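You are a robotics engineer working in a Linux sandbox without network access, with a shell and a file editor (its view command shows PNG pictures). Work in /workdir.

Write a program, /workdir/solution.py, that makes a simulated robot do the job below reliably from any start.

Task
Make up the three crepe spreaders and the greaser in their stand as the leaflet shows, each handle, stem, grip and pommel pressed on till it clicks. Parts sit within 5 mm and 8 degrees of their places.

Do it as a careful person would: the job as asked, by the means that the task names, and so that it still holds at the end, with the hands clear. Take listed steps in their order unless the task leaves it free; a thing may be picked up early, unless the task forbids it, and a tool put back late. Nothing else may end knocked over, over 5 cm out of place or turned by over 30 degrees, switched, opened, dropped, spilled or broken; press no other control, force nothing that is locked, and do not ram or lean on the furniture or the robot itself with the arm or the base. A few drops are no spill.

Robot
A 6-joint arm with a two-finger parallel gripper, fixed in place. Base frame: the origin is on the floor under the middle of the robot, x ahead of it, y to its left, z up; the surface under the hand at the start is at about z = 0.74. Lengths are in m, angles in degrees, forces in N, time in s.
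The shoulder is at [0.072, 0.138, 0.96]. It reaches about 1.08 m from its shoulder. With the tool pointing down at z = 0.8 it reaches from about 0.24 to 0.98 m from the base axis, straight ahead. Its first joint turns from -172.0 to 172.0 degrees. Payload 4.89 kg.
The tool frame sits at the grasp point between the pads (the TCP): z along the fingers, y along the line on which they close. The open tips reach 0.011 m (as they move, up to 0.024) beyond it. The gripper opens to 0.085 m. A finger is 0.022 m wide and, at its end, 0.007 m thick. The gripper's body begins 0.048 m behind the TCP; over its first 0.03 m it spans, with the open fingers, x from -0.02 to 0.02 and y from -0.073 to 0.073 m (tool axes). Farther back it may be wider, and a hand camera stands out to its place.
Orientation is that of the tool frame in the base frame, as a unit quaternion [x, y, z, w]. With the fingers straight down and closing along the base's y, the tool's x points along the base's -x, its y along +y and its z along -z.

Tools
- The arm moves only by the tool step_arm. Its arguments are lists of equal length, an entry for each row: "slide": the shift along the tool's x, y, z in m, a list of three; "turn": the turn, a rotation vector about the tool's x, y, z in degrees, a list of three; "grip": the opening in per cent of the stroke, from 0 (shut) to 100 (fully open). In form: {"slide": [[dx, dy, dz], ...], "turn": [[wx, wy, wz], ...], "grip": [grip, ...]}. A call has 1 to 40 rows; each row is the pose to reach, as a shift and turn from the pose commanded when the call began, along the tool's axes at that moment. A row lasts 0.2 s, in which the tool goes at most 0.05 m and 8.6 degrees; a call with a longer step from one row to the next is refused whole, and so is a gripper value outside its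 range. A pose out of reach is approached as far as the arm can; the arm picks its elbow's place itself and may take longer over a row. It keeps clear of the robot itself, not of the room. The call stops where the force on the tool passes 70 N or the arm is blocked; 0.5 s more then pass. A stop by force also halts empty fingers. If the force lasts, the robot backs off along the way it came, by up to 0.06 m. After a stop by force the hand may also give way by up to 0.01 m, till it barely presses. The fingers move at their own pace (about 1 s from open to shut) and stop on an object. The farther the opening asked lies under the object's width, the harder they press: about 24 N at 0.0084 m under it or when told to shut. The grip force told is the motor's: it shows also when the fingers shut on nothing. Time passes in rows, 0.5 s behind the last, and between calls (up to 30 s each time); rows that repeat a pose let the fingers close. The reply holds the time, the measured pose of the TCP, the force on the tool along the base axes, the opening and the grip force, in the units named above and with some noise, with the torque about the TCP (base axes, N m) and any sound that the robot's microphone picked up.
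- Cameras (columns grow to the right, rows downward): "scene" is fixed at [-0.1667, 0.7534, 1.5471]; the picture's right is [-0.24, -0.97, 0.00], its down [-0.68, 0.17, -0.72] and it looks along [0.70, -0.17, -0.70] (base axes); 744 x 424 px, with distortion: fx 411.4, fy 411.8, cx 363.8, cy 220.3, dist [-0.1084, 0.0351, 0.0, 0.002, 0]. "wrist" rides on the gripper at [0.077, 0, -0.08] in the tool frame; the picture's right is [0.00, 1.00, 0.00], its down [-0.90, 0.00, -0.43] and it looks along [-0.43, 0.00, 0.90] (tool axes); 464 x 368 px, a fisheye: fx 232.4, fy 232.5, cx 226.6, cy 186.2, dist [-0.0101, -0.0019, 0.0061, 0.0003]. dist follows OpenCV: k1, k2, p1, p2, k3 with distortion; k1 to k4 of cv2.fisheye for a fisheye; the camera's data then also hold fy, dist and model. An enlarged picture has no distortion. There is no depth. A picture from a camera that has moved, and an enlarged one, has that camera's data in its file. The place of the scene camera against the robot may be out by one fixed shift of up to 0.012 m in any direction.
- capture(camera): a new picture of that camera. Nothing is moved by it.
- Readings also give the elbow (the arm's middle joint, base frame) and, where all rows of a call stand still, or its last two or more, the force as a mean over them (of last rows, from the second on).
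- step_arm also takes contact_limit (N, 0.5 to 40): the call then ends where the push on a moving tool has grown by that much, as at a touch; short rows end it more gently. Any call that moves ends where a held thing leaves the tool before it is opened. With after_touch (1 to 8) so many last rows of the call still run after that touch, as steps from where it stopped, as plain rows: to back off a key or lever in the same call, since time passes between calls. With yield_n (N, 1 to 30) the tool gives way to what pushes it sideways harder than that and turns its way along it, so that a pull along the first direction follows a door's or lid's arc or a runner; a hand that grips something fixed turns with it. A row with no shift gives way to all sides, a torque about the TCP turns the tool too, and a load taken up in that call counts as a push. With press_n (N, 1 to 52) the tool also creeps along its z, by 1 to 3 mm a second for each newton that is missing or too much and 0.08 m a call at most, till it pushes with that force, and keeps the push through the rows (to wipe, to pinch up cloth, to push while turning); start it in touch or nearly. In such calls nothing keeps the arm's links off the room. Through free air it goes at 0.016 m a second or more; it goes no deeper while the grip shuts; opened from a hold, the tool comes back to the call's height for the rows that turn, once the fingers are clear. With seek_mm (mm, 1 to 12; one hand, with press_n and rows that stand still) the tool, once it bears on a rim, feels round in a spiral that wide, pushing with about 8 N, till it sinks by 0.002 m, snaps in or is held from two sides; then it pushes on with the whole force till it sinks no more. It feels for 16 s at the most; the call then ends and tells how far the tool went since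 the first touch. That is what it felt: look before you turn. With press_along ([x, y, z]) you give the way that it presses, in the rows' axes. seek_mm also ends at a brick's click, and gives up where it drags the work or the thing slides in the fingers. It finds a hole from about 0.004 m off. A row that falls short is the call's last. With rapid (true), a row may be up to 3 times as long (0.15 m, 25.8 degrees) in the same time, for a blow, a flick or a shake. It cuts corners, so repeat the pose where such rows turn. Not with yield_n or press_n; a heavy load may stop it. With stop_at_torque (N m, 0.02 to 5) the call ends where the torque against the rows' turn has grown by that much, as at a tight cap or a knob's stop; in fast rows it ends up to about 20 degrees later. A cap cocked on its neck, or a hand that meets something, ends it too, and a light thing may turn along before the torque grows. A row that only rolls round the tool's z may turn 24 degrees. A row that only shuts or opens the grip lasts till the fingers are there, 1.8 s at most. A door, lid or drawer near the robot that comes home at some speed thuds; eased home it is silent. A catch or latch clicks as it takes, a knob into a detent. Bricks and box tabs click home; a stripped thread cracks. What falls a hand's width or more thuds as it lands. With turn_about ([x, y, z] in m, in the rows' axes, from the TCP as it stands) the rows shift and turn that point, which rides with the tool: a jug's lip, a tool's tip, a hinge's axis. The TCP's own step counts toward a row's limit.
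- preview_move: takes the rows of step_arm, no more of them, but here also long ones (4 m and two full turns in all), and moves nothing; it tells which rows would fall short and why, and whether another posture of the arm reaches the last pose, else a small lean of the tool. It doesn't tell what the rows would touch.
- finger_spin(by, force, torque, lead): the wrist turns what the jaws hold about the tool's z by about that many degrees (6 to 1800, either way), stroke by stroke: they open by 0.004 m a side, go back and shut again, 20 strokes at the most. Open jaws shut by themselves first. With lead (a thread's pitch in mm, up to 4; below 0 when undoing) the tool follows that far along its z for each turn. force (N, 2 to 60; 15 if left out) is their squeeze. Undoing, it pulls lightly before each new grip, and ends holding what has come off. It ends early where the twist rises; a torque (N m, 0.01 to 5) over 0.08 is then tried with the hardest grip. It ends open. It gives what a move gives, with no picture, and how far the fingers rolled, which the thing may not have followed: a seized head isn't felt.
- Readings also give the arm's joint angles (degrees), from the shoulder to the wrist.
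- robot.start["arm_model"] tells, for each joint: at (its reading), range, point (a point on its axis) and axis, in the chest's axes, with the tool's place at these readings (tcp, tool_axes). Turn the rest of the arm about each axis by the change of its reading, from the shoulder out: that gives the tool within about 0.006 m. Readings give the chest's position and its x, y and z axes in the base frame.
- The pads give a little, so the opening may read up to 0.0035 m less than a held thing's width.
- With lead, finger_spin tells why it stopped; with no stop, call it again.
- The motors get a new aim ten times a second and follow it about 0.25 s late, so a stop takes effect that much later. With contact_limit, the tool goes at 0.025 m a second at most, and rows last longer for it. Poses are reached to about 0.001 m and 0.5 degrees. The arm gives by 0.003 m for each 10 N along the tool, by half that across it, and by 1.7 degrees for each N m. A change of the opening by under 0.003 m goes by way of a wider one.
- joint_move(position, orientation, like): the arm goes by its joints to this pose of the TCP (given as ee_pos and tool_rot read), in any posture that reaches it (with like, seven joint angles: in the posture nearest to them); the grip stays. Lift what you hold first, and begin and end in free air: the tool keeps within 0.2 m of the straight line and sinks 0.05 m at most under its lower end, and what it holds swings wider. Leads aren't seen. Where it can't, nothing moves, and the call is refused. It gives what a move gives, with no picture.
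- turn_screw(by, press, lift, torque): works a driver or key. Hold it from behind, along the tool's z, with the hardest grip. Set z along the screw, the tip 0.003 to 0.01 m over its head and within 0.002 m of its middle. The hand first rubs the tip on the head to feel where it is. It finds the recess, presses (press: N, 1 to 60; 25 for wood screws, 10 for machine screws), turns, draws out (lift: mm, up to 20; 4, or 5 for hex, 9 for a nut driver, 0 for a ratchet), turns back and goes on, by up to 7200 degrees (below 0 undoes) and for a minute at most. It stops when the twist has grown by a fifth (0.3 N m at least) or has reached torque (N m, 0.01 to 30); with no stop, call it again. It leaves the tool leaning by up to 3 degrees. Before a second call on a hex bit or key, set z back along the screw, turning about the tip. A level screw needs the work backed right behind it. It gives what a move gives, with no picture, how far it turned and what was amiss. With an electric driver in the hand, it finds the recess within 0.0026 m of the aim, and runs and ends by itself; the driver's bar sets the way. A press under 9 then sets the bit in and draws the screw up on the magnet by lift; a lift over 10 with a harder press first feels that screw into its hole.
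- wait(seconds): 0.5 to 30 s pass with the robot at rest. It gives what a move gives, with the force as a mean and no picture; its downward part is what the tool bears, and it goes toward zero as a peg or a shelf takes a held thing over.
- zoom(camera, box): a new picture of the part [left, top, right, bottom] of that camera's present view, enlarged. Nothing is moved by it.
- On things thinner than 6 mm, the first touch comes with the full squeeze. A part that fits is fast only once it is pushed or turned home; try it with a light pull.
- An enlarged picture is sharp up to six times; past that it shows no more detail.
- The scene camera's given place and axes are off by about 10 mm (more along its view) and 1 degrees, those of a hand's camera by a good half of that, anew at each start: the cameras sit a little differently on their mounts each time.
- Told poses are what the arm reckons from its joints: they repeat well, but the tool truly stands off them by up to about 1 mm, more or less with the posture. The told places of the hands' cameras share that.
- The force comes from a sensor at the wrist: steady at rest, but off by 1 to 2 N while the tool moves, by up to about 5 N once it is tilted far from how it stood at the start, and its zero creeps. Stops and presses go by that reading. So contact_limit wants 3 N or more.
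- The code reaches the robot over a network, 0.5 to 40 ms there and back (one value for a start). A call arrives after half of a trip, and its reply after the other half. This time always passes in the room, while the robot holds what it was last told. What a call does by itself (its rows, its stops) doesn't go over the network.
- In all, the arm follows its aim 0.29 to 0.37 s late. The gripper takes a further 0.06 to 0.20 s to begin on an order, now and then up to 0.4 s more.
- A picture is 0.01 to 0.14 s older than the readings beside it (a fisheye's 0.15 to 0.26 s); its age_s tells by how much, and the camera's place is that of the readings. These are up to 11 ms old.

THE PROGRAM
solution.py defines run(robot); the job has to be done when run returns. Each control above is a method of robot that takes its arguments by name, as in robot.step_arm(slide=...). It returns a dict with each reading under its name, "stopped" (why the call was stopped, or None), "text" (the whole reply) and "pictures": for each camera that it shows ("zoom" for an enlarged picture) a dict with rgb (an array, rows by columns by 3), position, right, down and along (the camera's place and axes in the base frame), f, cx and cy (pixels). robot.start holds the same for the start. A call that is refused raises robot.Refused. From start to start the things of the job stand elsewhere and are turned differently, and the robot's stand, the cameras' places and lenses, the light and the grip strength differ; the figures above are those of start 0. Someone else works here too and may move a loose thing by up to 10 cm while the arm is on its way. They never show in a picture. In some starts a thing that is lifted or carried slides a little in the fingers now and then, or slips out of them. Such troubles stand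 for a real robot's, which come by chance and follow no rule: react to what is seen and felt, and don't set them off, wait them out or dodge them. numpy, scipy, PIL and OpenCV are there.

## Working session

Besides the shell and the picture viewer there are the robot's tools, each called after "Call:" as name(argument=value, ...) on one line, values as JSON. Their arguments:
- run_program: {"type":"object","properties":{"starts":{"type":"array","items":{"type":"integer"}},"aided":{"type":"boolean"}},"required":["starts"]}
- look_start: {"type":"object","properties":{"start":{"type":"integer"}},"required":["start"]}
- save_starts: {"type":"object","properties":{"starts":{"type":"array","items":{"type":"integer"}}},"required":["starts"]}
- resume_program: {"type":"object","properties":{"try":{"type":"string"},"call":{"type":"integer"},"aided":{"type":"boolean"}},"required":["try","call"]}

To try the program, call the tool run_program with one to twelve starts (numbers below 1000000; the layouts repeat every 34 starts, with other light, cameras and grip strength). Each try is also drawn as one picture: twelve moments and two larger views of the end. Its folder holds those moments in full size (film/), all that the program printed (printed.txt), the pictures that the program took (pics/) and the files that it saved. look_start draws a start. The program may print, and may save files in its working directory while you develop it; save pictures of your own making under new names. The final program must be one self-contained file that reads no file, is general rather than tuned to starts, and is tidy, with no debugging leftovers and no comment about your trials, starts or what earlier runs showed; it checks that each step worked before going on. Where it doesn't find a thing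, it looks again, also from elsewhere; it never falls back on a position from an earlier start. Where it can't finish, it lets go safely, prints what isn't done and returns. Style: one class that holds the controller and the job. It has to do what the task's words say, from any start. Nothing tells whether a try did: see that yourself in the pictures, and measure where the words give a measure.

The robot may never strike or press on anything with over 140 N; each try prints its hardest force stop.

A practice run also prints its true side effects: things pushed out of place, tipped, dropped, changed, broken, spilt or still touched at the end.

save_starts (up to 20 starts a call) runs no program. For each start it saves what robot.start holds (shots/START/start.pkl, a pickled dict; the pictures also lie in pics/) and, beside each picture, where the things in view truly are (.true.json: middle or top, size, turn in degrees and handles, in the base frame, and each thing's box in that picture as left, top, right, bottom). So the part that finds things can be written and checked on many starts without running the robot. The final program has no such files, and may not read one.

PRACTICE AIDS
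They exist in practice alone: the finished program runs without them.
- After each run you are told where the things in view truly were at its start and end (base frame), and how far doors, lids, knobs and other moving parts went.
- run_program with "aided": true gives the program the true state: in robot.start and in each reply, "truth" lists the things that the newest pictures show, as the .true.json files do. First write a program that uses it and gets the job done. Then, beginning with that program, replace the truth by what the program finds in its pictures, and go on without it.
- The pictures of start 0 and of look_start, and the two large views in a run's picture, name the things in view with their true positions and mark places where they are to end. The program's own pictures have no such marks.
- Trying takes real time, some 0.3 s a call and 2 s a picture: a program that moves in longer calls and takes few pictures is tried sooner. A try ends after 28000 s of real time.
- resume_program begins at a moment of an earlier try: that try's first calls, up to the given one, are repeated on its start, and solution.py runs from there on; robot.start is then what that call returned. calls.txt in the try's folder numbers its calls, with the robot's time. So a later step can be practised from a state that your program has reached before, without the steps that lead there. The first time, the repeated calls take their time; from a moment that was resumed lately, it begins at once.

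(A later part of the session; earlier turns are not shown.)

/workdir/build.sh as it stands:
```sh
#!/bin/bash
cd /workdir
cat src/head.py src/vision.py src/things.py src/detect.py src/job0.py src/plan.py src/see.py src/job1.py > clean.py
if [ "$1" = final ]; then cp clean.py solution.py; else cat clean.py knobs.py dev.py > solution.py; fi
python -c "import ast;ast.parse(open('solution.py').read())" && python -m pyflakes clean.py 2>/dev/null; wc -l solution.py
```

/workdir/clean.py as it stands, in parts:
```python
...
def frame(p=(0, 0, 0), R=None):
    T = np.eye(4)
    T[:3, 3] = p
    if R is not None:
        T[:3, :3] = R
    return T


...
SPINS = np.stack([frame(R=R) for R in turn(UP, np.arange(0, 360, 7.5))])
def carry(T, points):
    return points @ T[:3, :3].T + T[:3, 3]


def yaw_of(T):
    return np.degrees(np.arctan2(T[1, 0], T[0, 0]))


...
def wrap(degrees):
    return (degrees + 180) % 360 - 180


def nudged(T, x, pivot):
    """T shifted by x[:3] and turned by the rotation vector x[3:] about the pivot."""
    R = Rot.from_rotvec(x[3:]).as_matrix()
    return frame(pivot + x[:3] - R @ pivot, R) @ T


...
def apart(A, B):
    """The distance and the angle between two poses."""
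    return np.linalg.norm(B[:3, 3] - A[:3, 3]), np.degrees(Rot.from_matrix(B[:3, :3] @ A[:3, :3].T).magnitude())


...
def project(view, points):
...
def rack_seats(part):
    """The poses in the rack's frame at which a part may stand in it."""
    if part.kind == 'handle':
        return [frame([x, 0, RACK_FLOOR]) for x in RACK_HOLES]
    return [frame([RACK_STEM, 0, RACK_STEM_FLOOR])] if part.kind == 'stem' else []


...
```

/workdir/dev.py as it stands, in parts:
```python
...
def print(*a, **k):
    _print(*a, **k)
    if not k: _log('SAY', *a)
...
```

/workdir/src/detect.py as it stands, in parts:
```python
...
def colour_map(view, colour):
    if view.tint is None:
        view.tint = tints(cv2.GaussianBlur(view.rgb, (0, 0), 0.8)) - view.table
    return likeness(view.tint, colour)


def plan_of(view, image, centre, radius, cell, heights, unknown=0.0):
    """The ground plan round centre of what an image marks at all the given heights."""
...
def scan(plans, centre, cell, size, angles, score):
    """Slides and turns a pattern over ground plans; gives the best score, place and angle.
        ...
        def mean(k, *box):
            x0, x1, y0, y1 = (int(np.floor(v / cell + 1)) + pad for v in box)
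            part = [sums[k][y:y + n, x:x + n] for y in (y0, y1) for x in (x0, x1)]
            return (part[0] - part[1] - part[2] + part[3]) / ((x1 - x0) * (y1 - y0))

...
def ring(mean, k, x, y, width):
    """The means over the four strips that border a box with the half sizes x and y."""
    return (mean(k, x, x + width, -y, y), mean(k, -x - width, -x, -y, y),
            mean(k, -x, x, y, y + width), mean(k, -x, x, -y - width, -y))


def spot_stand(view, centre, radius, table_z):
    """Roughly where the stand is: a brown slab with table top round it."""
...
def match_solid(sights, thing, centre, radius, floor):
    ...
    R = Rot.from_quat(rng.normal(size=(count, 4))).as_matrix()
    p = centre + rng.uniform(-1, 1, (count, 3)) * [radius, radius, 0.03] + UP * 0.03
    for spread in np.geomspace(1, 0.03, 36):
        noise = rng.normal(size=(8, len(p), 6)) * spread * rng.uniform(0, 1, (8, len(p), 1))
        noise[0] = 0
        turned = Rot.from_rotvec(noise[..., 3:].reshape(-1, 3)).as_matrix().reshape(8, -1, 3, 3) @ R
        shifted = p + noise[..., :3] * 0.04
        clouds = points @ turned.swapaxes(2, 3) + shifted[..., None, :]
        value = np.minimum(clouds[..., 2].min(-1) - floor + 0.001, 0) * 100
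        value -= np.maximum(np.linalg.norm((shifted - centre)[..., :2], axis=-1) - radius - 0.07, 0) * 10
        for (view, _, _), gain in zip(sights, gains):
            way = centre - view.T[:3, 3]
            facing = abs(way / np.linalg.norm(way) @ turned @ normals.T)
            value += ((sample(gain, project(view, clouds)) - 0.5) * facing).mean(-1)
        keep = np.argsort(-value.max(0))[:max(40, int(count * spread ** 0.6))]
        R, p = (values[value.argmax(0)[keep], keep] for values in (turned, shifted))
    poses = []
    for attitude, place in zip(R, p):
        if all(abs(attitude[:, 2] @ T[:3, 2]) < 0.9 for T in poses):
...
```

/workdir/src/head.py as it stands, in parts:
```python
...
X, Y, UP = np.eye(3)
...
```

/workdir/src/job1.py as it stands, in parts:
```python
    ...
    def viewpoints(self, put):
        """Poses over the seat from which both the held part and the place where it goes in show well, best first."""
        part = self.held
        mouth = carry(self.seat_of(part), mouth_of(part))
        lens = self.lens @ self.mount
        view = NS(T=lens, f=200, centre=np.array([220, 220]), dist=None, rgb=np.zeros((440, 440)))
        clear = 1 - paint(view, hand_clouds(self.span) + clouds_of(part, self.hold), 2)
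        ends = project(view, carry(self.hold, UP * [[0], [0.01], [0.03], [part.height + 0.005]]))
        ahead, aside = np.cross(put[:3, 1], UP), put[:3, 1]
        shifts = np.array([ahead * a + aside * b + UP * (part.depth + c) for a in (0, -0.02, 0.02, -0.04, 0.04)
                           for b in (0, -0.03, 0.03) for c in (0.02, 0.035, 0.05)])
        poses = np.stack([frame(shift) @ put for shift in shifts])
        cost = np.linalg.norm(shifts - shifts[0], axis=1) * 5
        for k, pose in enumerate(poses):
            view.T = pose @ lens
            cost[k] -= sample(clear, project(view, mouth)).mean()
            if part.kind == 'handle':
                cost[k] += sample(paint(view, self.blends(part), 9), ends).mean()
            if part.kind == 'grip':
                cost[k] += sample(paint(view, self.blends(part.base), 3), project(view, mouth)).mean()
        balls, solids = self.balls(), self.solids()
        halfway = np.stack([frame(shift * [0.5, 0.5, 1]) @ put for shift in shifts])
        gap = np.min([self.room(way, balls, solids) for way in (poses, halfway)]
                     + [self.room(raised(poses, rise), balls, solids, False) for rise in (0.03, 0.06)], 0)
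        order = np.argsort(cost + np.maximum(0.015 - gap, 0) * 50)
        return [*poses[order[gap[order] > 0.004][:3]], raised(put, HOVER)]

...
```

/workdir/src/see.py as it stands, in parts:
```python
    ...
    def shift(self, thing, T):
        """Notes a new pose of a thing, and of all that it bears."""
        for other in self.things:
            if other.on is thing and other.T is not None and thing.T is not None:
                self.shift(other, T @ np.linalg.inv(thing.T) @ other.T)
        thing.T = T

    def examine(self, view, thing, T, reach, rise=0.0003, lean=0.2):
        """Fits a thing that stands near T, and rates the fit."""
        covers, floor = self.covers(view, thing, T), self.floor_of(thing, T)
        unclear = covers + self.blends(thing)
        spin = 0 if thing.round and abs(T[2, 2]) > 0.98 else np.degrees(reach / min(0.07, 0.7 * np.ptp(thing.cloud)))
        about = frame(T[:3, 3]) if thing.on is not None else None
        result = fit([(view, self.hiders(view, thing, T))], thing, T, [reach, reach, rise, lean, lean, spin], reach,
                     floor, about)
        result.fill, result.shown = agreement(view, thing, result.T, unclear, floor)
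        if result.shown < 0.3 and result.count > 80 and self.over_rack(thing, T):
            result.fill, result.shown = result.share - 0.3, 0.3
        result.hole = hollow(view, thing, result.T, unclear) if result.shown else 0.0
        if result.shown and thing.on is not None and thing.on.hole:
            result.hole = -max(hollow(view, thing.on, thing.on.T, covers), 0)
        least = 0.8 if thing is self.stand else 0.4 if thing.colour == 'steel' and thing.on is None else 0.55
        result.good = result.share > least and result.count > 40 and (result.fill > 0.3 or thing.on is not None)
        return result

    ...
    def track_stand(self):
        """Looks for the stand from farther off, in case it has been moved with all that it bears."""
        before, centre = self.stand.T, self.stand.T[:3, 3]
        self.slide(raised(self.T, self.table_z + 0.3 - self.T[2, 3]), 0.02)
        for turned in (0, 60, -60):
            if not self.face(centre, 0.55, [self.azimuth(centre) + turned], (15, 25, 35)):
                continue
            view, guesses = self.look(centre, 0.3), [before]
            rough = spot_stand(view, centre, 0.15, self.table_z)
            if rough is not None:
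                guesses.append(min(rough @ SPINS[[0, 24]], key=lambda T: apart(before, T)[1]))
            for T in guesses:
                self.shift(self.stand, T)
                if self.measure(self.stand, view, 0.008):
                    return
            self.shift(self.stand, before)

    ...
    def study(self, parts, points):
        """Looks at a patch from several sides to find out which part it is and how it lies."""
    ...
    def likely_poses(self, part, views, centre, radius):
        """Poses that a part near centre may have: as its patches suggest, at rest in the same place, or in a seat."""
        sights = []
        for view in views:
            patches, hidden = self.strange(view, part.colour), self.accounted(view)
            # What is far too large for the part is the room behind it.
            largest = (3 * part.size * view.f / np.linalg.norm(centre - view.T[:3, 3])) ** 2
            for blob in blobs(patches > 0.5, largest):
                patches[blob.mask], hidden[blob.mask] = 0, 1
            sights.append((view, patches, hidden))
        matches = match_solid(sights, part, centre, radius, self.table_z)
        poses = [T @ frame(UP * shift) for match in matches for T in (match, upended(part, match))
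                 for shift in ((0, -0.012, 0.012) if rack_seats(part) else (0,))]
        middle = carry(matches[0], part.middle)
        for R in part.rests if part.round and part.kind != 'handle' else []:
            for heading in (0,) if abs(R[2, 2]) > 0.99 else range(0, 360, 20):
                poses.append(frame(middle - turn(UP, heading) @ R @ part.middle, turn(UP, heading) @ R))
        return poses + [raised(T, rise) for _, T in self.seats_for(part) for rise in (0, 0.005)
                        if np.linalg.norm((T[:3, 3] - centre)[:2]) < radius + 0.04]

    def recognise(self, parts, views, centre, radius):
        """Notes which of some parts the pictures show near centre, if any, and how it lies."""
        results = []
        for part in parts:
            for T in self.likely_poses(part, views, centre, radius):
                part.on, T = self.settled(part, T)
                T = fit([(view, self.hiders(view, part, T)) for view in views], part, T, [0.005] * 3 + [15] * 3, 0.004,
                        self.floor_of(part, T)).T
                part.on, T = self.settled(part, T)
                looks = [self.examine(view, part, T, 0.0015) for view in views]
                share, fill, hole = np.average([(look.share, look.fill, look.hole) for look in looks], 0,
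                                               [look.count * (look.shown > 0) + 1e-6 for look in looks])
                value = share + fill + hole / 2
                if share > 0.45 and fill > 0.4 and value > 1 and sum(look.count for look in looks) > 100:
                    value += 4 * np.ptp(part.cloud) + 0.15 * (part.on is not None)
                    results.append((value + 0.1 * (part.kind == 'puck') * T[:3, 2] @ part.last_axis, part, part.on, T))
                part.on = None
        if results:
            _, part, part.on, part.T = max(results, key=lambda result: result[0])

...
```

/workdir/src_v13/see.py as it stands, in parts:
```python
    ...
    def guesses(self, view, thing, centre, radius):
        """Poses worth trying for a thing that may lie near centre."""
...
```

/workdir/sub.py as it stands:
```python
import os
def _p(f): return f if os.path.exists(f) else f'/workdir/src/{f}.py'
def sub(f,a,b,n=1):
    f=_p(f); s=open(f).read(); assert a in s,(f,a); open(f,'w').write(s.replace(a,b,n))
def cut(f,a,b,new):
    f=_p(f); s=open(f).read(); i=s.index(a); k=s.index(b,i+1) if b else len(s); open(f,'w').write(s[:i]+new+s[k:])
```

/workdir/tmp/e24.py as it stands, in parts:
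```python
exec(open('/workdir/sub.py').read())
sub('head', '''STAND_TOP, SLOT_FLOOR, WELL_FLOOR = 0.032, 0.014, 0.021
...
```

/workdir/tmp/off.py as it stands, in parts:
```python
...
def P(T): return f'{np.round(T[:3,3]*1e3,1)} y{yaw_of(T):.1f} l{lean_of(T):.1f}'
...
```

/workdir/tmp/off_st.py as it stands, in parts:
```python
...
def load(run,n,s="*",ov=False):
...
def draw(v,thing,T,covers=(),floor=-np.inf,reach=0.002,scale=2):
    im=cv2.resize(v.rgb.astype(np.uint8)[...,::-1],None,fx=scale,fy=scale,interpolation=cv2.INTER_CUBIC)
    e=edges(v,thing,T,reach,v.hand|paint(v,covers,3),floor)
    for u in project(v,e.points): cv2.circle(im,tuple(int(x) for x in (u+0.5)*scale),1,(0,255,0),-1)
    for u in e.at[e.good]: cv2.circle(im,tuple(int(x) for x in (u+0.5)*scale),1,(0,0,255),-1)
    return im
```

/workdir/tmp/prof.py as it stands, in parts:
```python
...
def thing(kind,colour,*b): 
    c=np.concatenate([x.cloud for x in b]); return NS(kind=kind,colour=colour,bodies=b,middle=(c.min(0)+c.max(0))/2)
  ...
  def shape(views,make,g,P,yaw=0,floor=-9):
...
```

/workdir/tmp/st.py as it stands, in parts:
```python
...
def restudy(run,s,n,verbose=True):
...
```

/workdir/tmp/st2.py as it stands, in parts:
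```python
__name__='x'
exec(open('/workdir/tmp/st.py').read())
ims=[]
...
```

View /workdir/tmp/m.png

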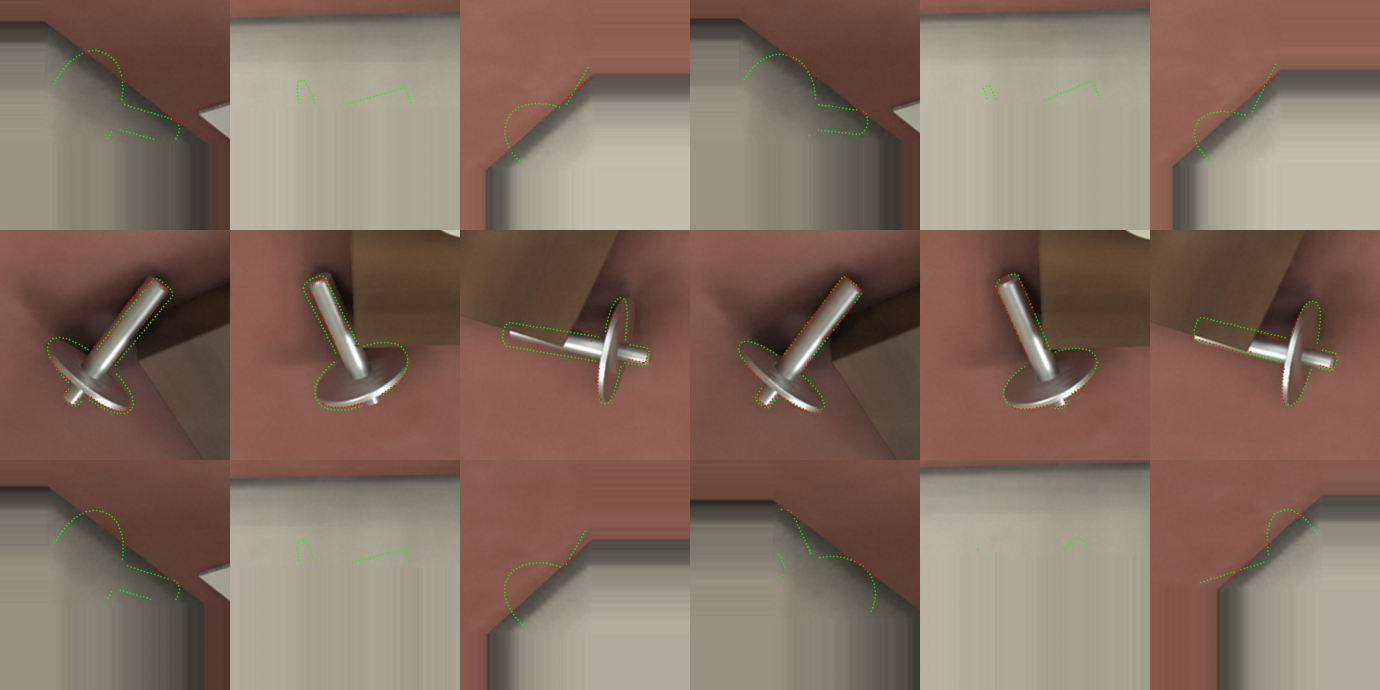

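```bash
cd /workdir && cat > tmp/e24b.py <<'EOF'
exec(open('/workdir/sub.py').read())
sub('detect', '''        value = np.minimum(clouds[..., 2].min(-1) - floor + 0.001, 0) * 100
        value -= np.maximum(np.linalg.norm((shifted - centre)[..., :2], axis=-1) - radius - 0.07, 0) * 10
''', '''        low, astray = clouds[..., 2].min(-1) - floor, np.linalg.norm((shifted - centre)[..., :2], axis=-1) - radius
        value = 100 * np.minimum(low + 0.001, 0) - 20 * (np.maximum(low - 0.06, 0) + np.maximum(astray - 0.06, 0))
''')
sub('see', '''        result.good = result.share > least and result.count > 40 and (result.fill > 0.3 or thing.on is not None)
''', '''        coloured = result.fill > 0.3 or thing.on is not None or (thing is self.stand and not result.shown)
        result.good = result.share > least and result.count > 40 and coloured
''')
EOF
python tmp/e24b.py && ./build.sh && python tmp/st2.py | grep -v "^  "
cat > tmp/reg.py <<'EOF'
import sys
__name__='x'
exec(open('/workdir/tmp/st.py').read())
import re
files=sorted(f for r in (20,21,22,26,27) for f in glob.glob(f'/workdir/runs/{r:03d}_start*/v/study*.pk'))
for f in files[int(sys.argv[1])::2]:
    run,s,n=map(int,re.findall(r'runs/(\d+)_start(\d+)/v/study(\d+)',f)[0])
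    d=pickle.load(open(f,'rb'))
    try: r=restudy(run,s,n,0)
    except Exception as e: print(run,s,n,'ERR',repr(e)); continue
    if r is None: continue
    j,views,parts,pts=r
    for p in parts:
        old=d['found'][p.name]; t=(j.truth or {}).get(p.name)
        def e(T): return 'none' if T is None else f"{np.linalg.norm(carry(T,p.middle)-t['centre'])*1e3:.1f}" if t else 'found'
        near=t and np.linalg.norm((np.array(t['centre'])-pts.mean(0))[:2])
        diff=(old is None)!=(p.T is None) or (old is not None and (np.linalg.norm(carry(old,p.middle)-carry(p.T,p.middle))>0.002 or old[:3,2]@p.T[:3,2]<0.98))
        print(run,s,n,p.name,'old',e(old),'new',e(p.T),f'off {near and round(near*1e3)}','DIFF' if diff else '',flush=True)
EOF
(OMP_NUM_THREADS=1 python tmp/reg.py 0 > tmp/reg0.txt 2>&1 &  OMP_NUM_THREADS=1 python tmp/reg.py 1 > tmp/reg1.txt 2>&1; wait); cat tmp/reg[01].txt | wc -l; grep -h "DIFF\|ERR" tmp/reg[01].txt; echo; grep -h "new none" tmp/reg[01].txt | awk '$NF<90 || $(NF-1)<90' | head -40
```

```text
2130 solution.py
162 ('[741.2 623.1 770.5] y-114.4 l109.6', array([726.8 , 591.34, 758.03]))
191 ('[741.2 623.2 771. ] y-114.4 l110.5', array([726.94, 591.68, 758.01]))
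214 ('[741.4 623.3 770.4] y-114.5 l109.4', array([726.9 , 591.6 , 758.11]))
Still running in the background as job /tmp/bash_jobs.1000/4ea4f6cc7ed1 (pid 12747).
```

```bash
cat /tmp/bash_jobs.1000/4ea4f6cc7ed1/stdout; cd /workdir; cat tmp/reg[01].txt | awk '{print $(NF-2)}' | head -0; grep -hc "new none" tmp/reg[01].txt
```

```text
2130 solution.py
162 ('[741.2 623.1 770.5] y-114.4 l109.6', array([726.8 , 591.34, 758.03]))
191 ('[741.2 623.2 771. ] y-114.4 l110.5', array([726.94, 591.68, 758.01]))
214 ('[741.4 623.3 770.4] y-114.5 l109.4', array([726.9 , 591.6 , 758.11]))
178
20 82 69 long handle old 1.6 new 6.6 off 9 DIFF
20 82 75 long handle old 1.7 new 10.9 off 1 DIFF
20 82 99 long handle old 4.1 new 2.6 off 2 DIFF
20 83 88 felt puck old 0.5 new 0.5 off 49 DIFF
20 87 47 long handle old 61.3 new 40.1 off 82 DIFF
21 103 95 medium handle old 64.8 new 51.4 off 81 DIFF
21 108 96 medium handle old 22.0 new 0.9 off 98 DIFF
22 109 137 felt puck old 0.9 new 0.9 off 5 DIFF
22 114 85 felt puck old 1.0 new 1.0 off 3 DIFF
22 114 110 felt puck old 1.4 new 1.4 off 1 DIFF
27 20 145 greaser stem old none new 0.2 off 128 DIFF
27 20 214 greaser stem old none new 0.4 off 2 DIFF
20 82 96 long handle old 2.6 new 1.5 off 1 DIFF
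20 83 99 felt puck old 1.0 new 1.0 off 8 DIFF
20 87 54 long handle old none new 0.4 off 58 DIFF
20 87 159 black pommel old 0.9 new 8.2 off 2 DIFF
21 84 74 long handle old 31.3 new 59.7 off 161 DIFF
22 109 156 felt puck old 0.9 new 0.9 off 0 DIFF
22 112 92 felt puck old 1.4 new 1.4 off 2 DIFF
22 112 115 felt puck old 0.8 new 0.8 off 1 DIFF
27 20 162 greaser stem old none new 0.7 off 4 DIFF
27 20 191 greaser stem old none new 0.3 off 2 DIFF
27 56 110 long handle old 1.9 new 38.9 off 96 DIFF

12
9
```

```bash
cd /workdir && cat > tmp/st3.py <<'EOF'
__name__='x'
exec(open('/workdir/tmp/st.py').read())
ims=[]
for run,s,n in ((20,87,159),(27,56,110),(20,82,75)):
    j,views,parts,pts=restudy(run,s,n,0)
    d=pickle.load(open(glob.glob(f'/workdir/runs/{run:03d}_start{s}/v/study{n:03d}.pk')[0],'rb'))
    p=parts[0]; new=p.T; old=d['found'][p.name]; p.T=None
    for T in (old,new):
        looks=[j.examine(v,p,T,0.0015) for v in views]
        sh,fi,ho=np.average([(l.share,l.fill,l.hole) for l in looks],0,[l.count*(l.shown>0)+1e-6 for l in looks])
        print(n,P(T),carry(T,p.middle)*1e3,f'{sh:.2f} {fi:.2f} {ho:.2f}',[(round(l.share,2),l.count) for l in looks])
    row=[cv2.resize(draw(v,p,new,scale=1),(230,230)) for v in views]; row+=[row[0]*0]*(6-len(row))
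    ims.append(np.hstack(row))
cv2.imwrite('/workdir/tmp/m.png',np.vstack(ims))
EOF
python tmp/st3.py
```

```text
159 [640.6 619.6 739.2] y-16.6 l0.0 [640.63 619.56 755.6 ] 0.84 0.81 0.00 [(0.76, 63), (0.7, 63), (0.9, 72), (0.98, 63)]
159 [634.9 615.1 779.4] y41.1 l159.9 [639.14 618.82 764.07] 0.87 0.82 0.00 [(0.85, 62), (0.94, 63), (0.89, 56), (0.8, 61)]
110 [610.9 350.3 745.2] y30.2 l90.0 [535.76 306.47 745.16] 1.00 0.94 0.00 [(0.99, 126), (1.0, 106), (1.0, 127), (1.0, 128), (1.0, 155), (1.0, 133)]
110 [644.9 370.  745.2] y30.2 l90.0 [569.76 326.24 745.16] 0.72 0.77 0.00 [(0.72, 116), (0.7, 100), (0.72, 117), (0.66, 118), (0.69, 147), (0.84, 115)]
75 [888.8 649.5 745.6] y-2.4 l90.0 [801.93 653.18 745.64] 0.96 0.93 0.00 [(1.0, 126), (0.92, 123), (0.0, 0)]
75 [893.3 652.9 743.8] y2.7 l82.6 [807.1  648.88 754.98] 0.92 0.90 0.00 [(0.94, 127), (0.9, 113), (0.0, 0)]
```

View /workdir/tmp/m.png

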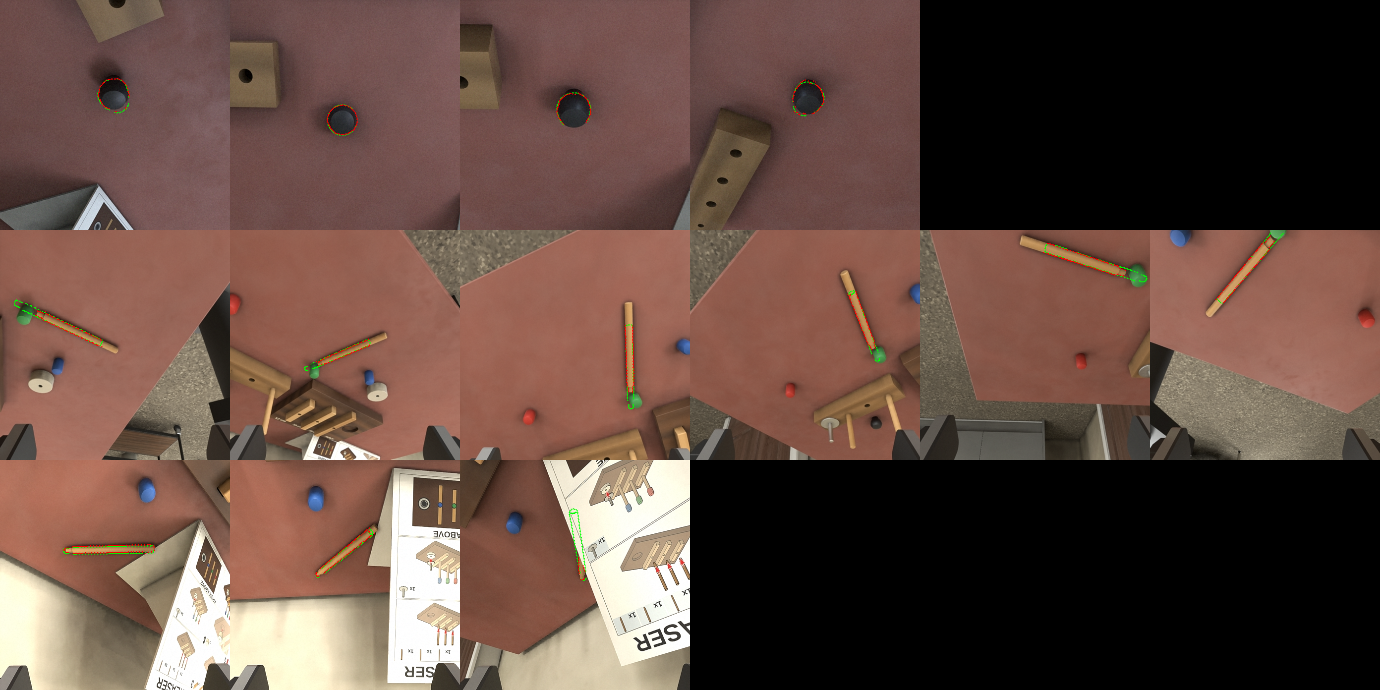

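```bash
cd /workdir && cat > tmp/e24c.py <<'EOF'
exec(open('/workdir/sub.py').read())
sub('see', '''        middle = carry(matches[0], part.middle)
''', '''        if part.kind == 'handle':
            poses += [T @ frame(UP * shift) for T in poses[0:4:3] for shift in (-0.048, -0.036, -0.024, 0.024, 0.036, 0.048)]
        middle = carry(matches[0], part.middle)
''')
cut('see', '''        poses = [T @ frame(UP * shift) for match in matches''', '''        middle = carry(matches[0], part.middle)''', '''        # A thin part is easily matched too far along its length.
        steps = (4 if part.kind == 'handle' else 1, 1, 1) if rack_seats(part) else (0, 0, 0)
        poses = [T @ frame(UP * 0.012 * step) for match, count in zip(matches, steps)
                 for T in (match, upended(part, match)) for step in range(-count, count + 1)]
''')
sub('see', '''                    value += 4 * np.ptp(part.cloud) + 0.15 * (part.on is not None)
''', '''                    grounded = abs(carry(T, part.cloud)[:, 2].min() - self.table_z) < 0.001
                    value += 4 * np.ptp(part.cloud) + 0.15 * (part.on is not None) + 0.08 * grounded
''')
EOF
python tmp/e24c.py && ./build.sh && sed -n '/def likely_poses/,/def survey/p' src/see.py && python tmp/st3.py
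cat > tmp/trk.py <<'EOF'
exec(open('/workdir/tmp/off.py').read())
rng=np.random.default_rng(1); n=ok=0
for d in sorted(glob.glob('/workdir/runs/027_start*'))+sorted(glob.glob('/workdir/runs/022_start*')):
    run,s=int(d.split('/')[-1][:3]),d.split('start')[-1]
    if s=='59': continue
    cnt=0
    for f in sorted(glob.glob(d+'/v/*.pkl'))[::-1]:
        e=pickle.load(open(f,'rb')); p=e['picture']
        st=e['things']['stand'][0]
        if st is None or not any(t[2] for t in e['things'].values()): continue
        dist=np.linalg.norm(st[:3,3]-p['position'])
        if not (0.4<dist<0.7 and p['along'][2]<-0.8): continue
        j,v=load(run,int(f[-7:-4]),s)
        uv=project(v,carry(st,j.stand.cloud))
        if uv.min()<0 or (uv.max(0)>np.array(v.rgb.shape[1::-1])).any(): continue
        wrong=nudged(st,np.r_[rng.uniform(-.07,.07,2),0,0,0,rng.uniform(-.4,.4)],st[:3,3])
        j.shift(j.stand,wrong); j.slide=lambda *a,**k:True; j.face=lambda *a:True; j.look=lambda *a:v
        j.track_stand(); a=apart(j.stand.T,st); n+=1; ok+=a[0]<0.003
        print(run,s,f[-7:-4],sum(t[2] for t in e['things'].values()),f'{dist:.2f} f{p["f"]:.0f} err {a[0]*1e3:.1f} {a[1]:.1f}')
        cnt+=1
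        if cnt>3: break
print(ok,n)
EOF
python tmp/trk.py
```

```text
2133 solution.py
    def likely_poses(self, part, views, centre, radius):
        """Poses that a part near centre may have: as its patches suggest, at rest in the same place, or in a seat."""
        sights = []
        for view in views:
            patches, hidden = self.strange(view, part.colour), self.accounted(view)
            # What is far too large for the part is the room behind it.
            largest = (3 * part.size * view.f / np.linalg.norm(centre - view.T[:3, 3])) ** 2
            for blob in blobs(patches > 0.5, largest):
                patches[blob.mask], hidden[blob.mask] = 0, 1
            sights.append((view, patches, hidden))
        matches = match_solid(sights, part, centre, radius, self.table_z)
        # A thin part is easily matched too far along its length.
        steps = (4 if part.kind == 'handle' else 1, 1, 1) if rack_seats(part) else (0, 0, 0)
        poses = [T @ frame(UP * 0.012 * step) for match, count in zip(matches, steps)
                 for T in (match, upended(part, match)) for step in range(-count, count + 1)]
        middle = carry(matches[0], part.middle)
        for R in part.rests if part.round and part.kind != 'handle' else []:
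            for heading in (0,) if abs(R[2, 2]) > 0.99 else range(0, 360, 20):
                poses.append(frame(middle - turn(UP, heading) @ R @ part.middle, turn(UP, heading) @ R))
        return poses + [raised(T, rise) for _, T in self.seats_for(part) for rise in (0, 0.005)
                        if np.linalg.norm((T[:3, 3] - centre)[:2]) < radius + 0.04]

    def recognise(self, parts, views, centre, radius):
        """Notes which of some parts the pictures show near centre, if any, and how it lies."""
        results = []
        for part in parts:
            for T in self.likely_poses(part, views, centre, radius):
                part.on, T = self.settled(part, T)
                T = fit([(view, self.hiders(view, part, T)) for view in views], part, T, [0.005] * 3 + [15] * 3, 0.004,
                        self.floor_of(part, T)).T
                part.on, T = self.settled(part, T)
                looks = [self.examine(view, part, T, 0.0015) for view in views]
                share, fill, hole = np.average([(look.share, look.fill, look.hole) for look in looks], 0,
                                               [look.count * (look.shown > 0) + 1e-6 for look in looks])
                value = share + fill + hole / 2
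                if share > 0.45 and fill > 0.4 and value > 1 and sum(look.count for look in looks) > 100:
                    grounded = abs(carry(T, part.cloud)[:, 2].min() - self.table_z) < 0.001
                    value += 4 * np.ptp(part.cloud) + 0.15 * (part.on is not None) + 0.08 * grounded
                    results.append((value + 0.1 * (part.kind == 'puck') * T[:3, 2] @ part.last_axis, part, part.on, T))
                part.on = None
        if results:
            _, part, part.on, part.T = max(results, key=lambda result: result[0])

    def survey(self, wanted, near=None):
159 [640.6 619.6 739.2] y-16.6 l0.0 [640.63 619.56 755.6 ] 0.84 0.81 0.00 [(0.76, 63), (0.7, 63), (0.9, 72), (0.98, 63)]
159 [640.6 619.6 739.2] y-12.0 l0.0 [640.63 619.59 755.6 ] 0.84 0.81 0.00 [(0.78, 63), (0.73, 63), (0.86, 72), (0.98, 63)]
110 [610.9 350.3 745.2] y30.2 l90.0 [535.76 306.47 745.16] 1.00 0.94 0.00 [(0.99, 126), (1.0, 106), (1.0, 127), (1.0, 128), (1.0, 155), (1.0, 133)]
110 [614.2 352.1 745.2] y30.2 l90.0 [539.02 308.33 745.16] 0.94 0.94 0.00 [(0.96, 122), (0.92, 106), (0.93, 127), (0.96, 130), (0.92, 153), (0.94, 134)]
75 [888.8 649.5 745.6] y-2.4 l90.0 [801.93 653.18 745.64] 0.96 0.93 0.00 [(1.0, 126), (0.92, 123), (0.0, 0)]
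75 [893.3 652.9 743.8] y2.7 l82.6 [807.1  648.88 754.98] 0.92 0.90 0.00 [(0.94, 127), (0.9, 113), (0.0, 0)]
27 20 213 10 0.49 f372 err 63.1 16.3
27 20 183 10 0.53 f372 err 68.1 3.5
0 2
```

```bash
cd /workdir && cat > tmp/trk.py <<'EOF'
exec(open('/workdir/tmp/off.py').read())
rng=np.random.default_rng(1); n=ok=0
for d in sorted(glob.glob('/workdir/runs/02[0167]_start*')):
    run,s=int(d.split('/')[-1][:3]),d.split('start')[-1]
    if s=='59': continue
    cnt=0
    for f in sorted(glob.glob(d+'/v/*.pkl'))[::-1]:
        e=pickle.load(open(f,'rb')); p=e['picture']
        st=e['things']['stand'][0]
        if st is None or not any(t[2] for t in e['things'].values()): continue
        dist=np.linalg.norm(st[:3,3]-p['position'])
        if not (0.35<dist<0.7 and p['along'][2]<-0.75): continue
        j,v=load(run,int(f[-7:-4]),s)
        uv=project(v,carry(st,j.stand.cloud))
        if uv.min()<5 or (uv.max(0)+5>np.array(v.rgb.shape[1::-1])).any(): continue
        wrong=nudged(st,np.r_[rng.uniform(-.07,.07,2),0,0,0,rng.uniform(-.4,.4)],st[:3,3])
        r0=j.examine(v,j.stand,st,0.008)
        rough=spot_stand(v,wrong[:3,3],0.15,j.table_z)
        j.shift(j.stand,wrong); j.slide=lambda *a,**k:True; j.face=lambda *a:True; j.look=lambda *a:v
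        j.track_stand(); a=apart(j.stand.T,st); n+=1; ok+=a[0]<0.003
        print(run,s,f[-7:-4],sum(t[2] for t in e['things'].values()),f'{dist:.2f} f{p["f"]:.0f} err {a[0]*1e3:.1f} {a[1]:.1f} | true share {r0.share:.2f}/{r0.count} fill {r0.fill:.2f}', rough is not None and (round(apart(rough,st)[0]*1e3),round(apart(rough,st)[1])))
        cnt+=1
        if cnt>1: break
print(ok,n)
EOF
python tmp/trk.py
```

```text
20 82 067 3 0.50 f358 err 63.1 16.3 | true share 1.00/135 fill 0.88 False
20 82 063 3 0.46 f435 err 68.1 3.5 | true share 1.00/167 fill 0.90 False
21 103 072 3 0.46 f453 err 47.6 2.3 | true share 0.99/166 fill 0.84 False
21 103 070 3 0.48 f482 err 75.1 1.7 | true share 0.97/138 fill 0.67 False
21 104 146 8 0.60 f371 err 46.9 9.0 | true share 0.99/121 fill 0.84 False
21 104 064 4 0.48 f508 err 51.6 4.4 | true share 0.99/134 fill 0.75 False
26 54 109 3 0.36 f274 err 53.2 11.5 | true share 0.92/88 fill 0.85 False
26 54 104 3 0.35 f273 err 30.8 22.0 | true share 0.93/87 fill 0.84 False
27 20 213 10 0.49 f372 err 71.9 1.9 | true share 0.96/114 fill 0.86 False
27 20 183 10 0.53 f372 err 56.9 21.5 | true share 1.00/81 fill 0.82 False
27 56 092 3 0.52 f492 err 53.8 5.7 | true share 1.00/138 fill 0.59 False
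0 11
```

```bash
cd /workdir && cat > tmp/trk2.py <<'EOF'
exec(open('/workdir/tmp/off.py').read())
ims=[]
for run,s,n in ((20,82,67),(21,103,72),(21,104,146),(27,20,213),(27,56,92)):
    j,v=load(run,n,s); st=j.stand.T; c=st[:3,3]+[0.04,-0.03,0]
    for radius in (0.15,0.35):
        plans=[plan_of(v,colour_map(v,col),c,radius,0.01,[j.table_z+0.016]) for col in ('stand','table')]
        val,pl,an=scan(plans,c,0.01,0.22,range(0,180,10),lambda mean:(mean(0,-0.14,0.14,-0.1,0.1)+sum(ring(mean,1,0.17,0.13,0.03))/4))
        print(n,radius,round(val,2),(pl-st[:2,3])*1e3,wrap(2*(an-yaw_of(st)))/2)
EOF
python tmp/trk2.py
```

```text
67 0.15 1.05 [7.86 8.3 ] -4.857202651594889
67 0.35 1.69 [1.7  2.14] 5.142797348405111
72 0.15 1.03 [8.13 9.8 ] 2.8429174087999627
72 0.35 1.53 [31.11 -9.48] 2.8429174087999627
146 0.15 1.03 [1.7  2.14] 1.0561448314344943
146 0.35 1.66 [ 9.36 -4.29] 1.0561448314344943
213 0.15 0.97 [23.45 -3.06] 5.332168166687325
213 0.35 1.51 [8.13 9.8 ] 5.332168166687325
92 0.15 0.74 [7.86 8.3 ] -4.6950851630453485
92 0.35 1.24 [-4.73 -5.52] 5.3049148369546515
```

```bash
cd /workdir && cat > tmp/e24d.py <<'EOF'
exec(open('/workdir/sub.py').read())
sub('see', '''            rough = spot_stand(view, centre, 0.15, self.table_z)
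            if rough is not None:
                guesses.append(min(rough @ SPINS[[0, 24]], key=lambda T: apart(before, T)[1]))
''', '''            rough = spot_stand(view, centre, 0.33, self.table_z)
            if rough is not None:
                rough = min(rough @ SPINS[[0, 24]], key=lambda T: apart(before, T)[1])
                guesses += [rough @ frame([x, y, 0]) for x, y in product((0, -0.02, 0.02), repeat=2)]
''')
EOF
python tmp/e24d.py && ./build.sh && python tmp/trk.py
```

```text
2134 solution.py
20 82 067 3 0.50 f358 err 0.5 0.2 | true share 1.00/135 fill 0.88 False
20 82 063 3 0.46 f435 err 0.8 0.1 | true share 1.00/167 fill 0.90 False
21 103 072 3 0.46 f453 err 0.7 0.2 | true share 0.99/166 fill 0.84 False
21 103 070 3 0.48 f482 err 1.0 0.1 | true share 0.97/138 fill 0.67 False
21 104 146 8 0.60 f371 err 1.5 0.3 | true share 0.99/121 fill 0.84 False
21 104 064 4 0.48 f508 err 0.8 0.1 | true share 0.99/134 fill 0.75 False
26 54 109 3 0.36 f274 err 53.2 11.5 | true share 0.92/88 fill 0.85 False
26 54 104 3 0.35 f273 err 30.8 22.0 | true share 0.93/87 fill 0.84 False
27 20 213 10 0.49 f372 err 71.9 1.9 | true share 0.96/114 fill 0.86 False
27 20 183 10 0.53 f372 err 0.6 0.2 | true share 1.00/81 fill 0.82 False
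27 56 092 3 0.52 f492 err 2.5 0.2 | true share 1.00/138 fill 0.59 False
8 11
```

```bash
cd /workdir && cat build.sh && cat knobs.py && wc -l src/*.py && ./build.sh && awk 'length>120' clean.py | head; python3 -m py_compile solution.py && echo ok; ls runs | tail -20
```

```text
#!/bin/bash
cd /workdir
cat src/head.py src/vision.py src/things.py src/detect.py src/job0.py src/plan.py src/see.py src/job1.py > clean.py
if [ "$1" = final ]; then cp clean.py solution.py; else cat clean.py knobs.py dev.py > solution.py; fi
python -c "import ast;ast.parse(open('solution.py').read())" && python -m pyflakes clean.py 2>/dev/null; wc -l solution.py

PATIENCE, SEED, DROP_ROWS, SKIP = 900, 3, (3, 42), ()
DROPS = dict(bar=0.7, handle=0.12, grip=0.1, puck=0.1, stem=0.15, pommel=0.1)
FLIP = False
BUMP = 0.05
   207 src/detect.py
    56 src/head.py
   198 src/job0.py
   432 src/job1.py
   112 src/plan.py
   487 src/see.py
   208 src/things.py
   271 src/vision.py
  1971 total
2134 solution.py
ok
023_start23
023_start24
023_start25
023_start26
024_start20
025_start20
026_start20
026_start54
026_start55
026_start56
026_start57
026_start58
026_start59
026_start60
027_start20
027_start55
027_start56
027_start57
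027_start59
027_start60
```

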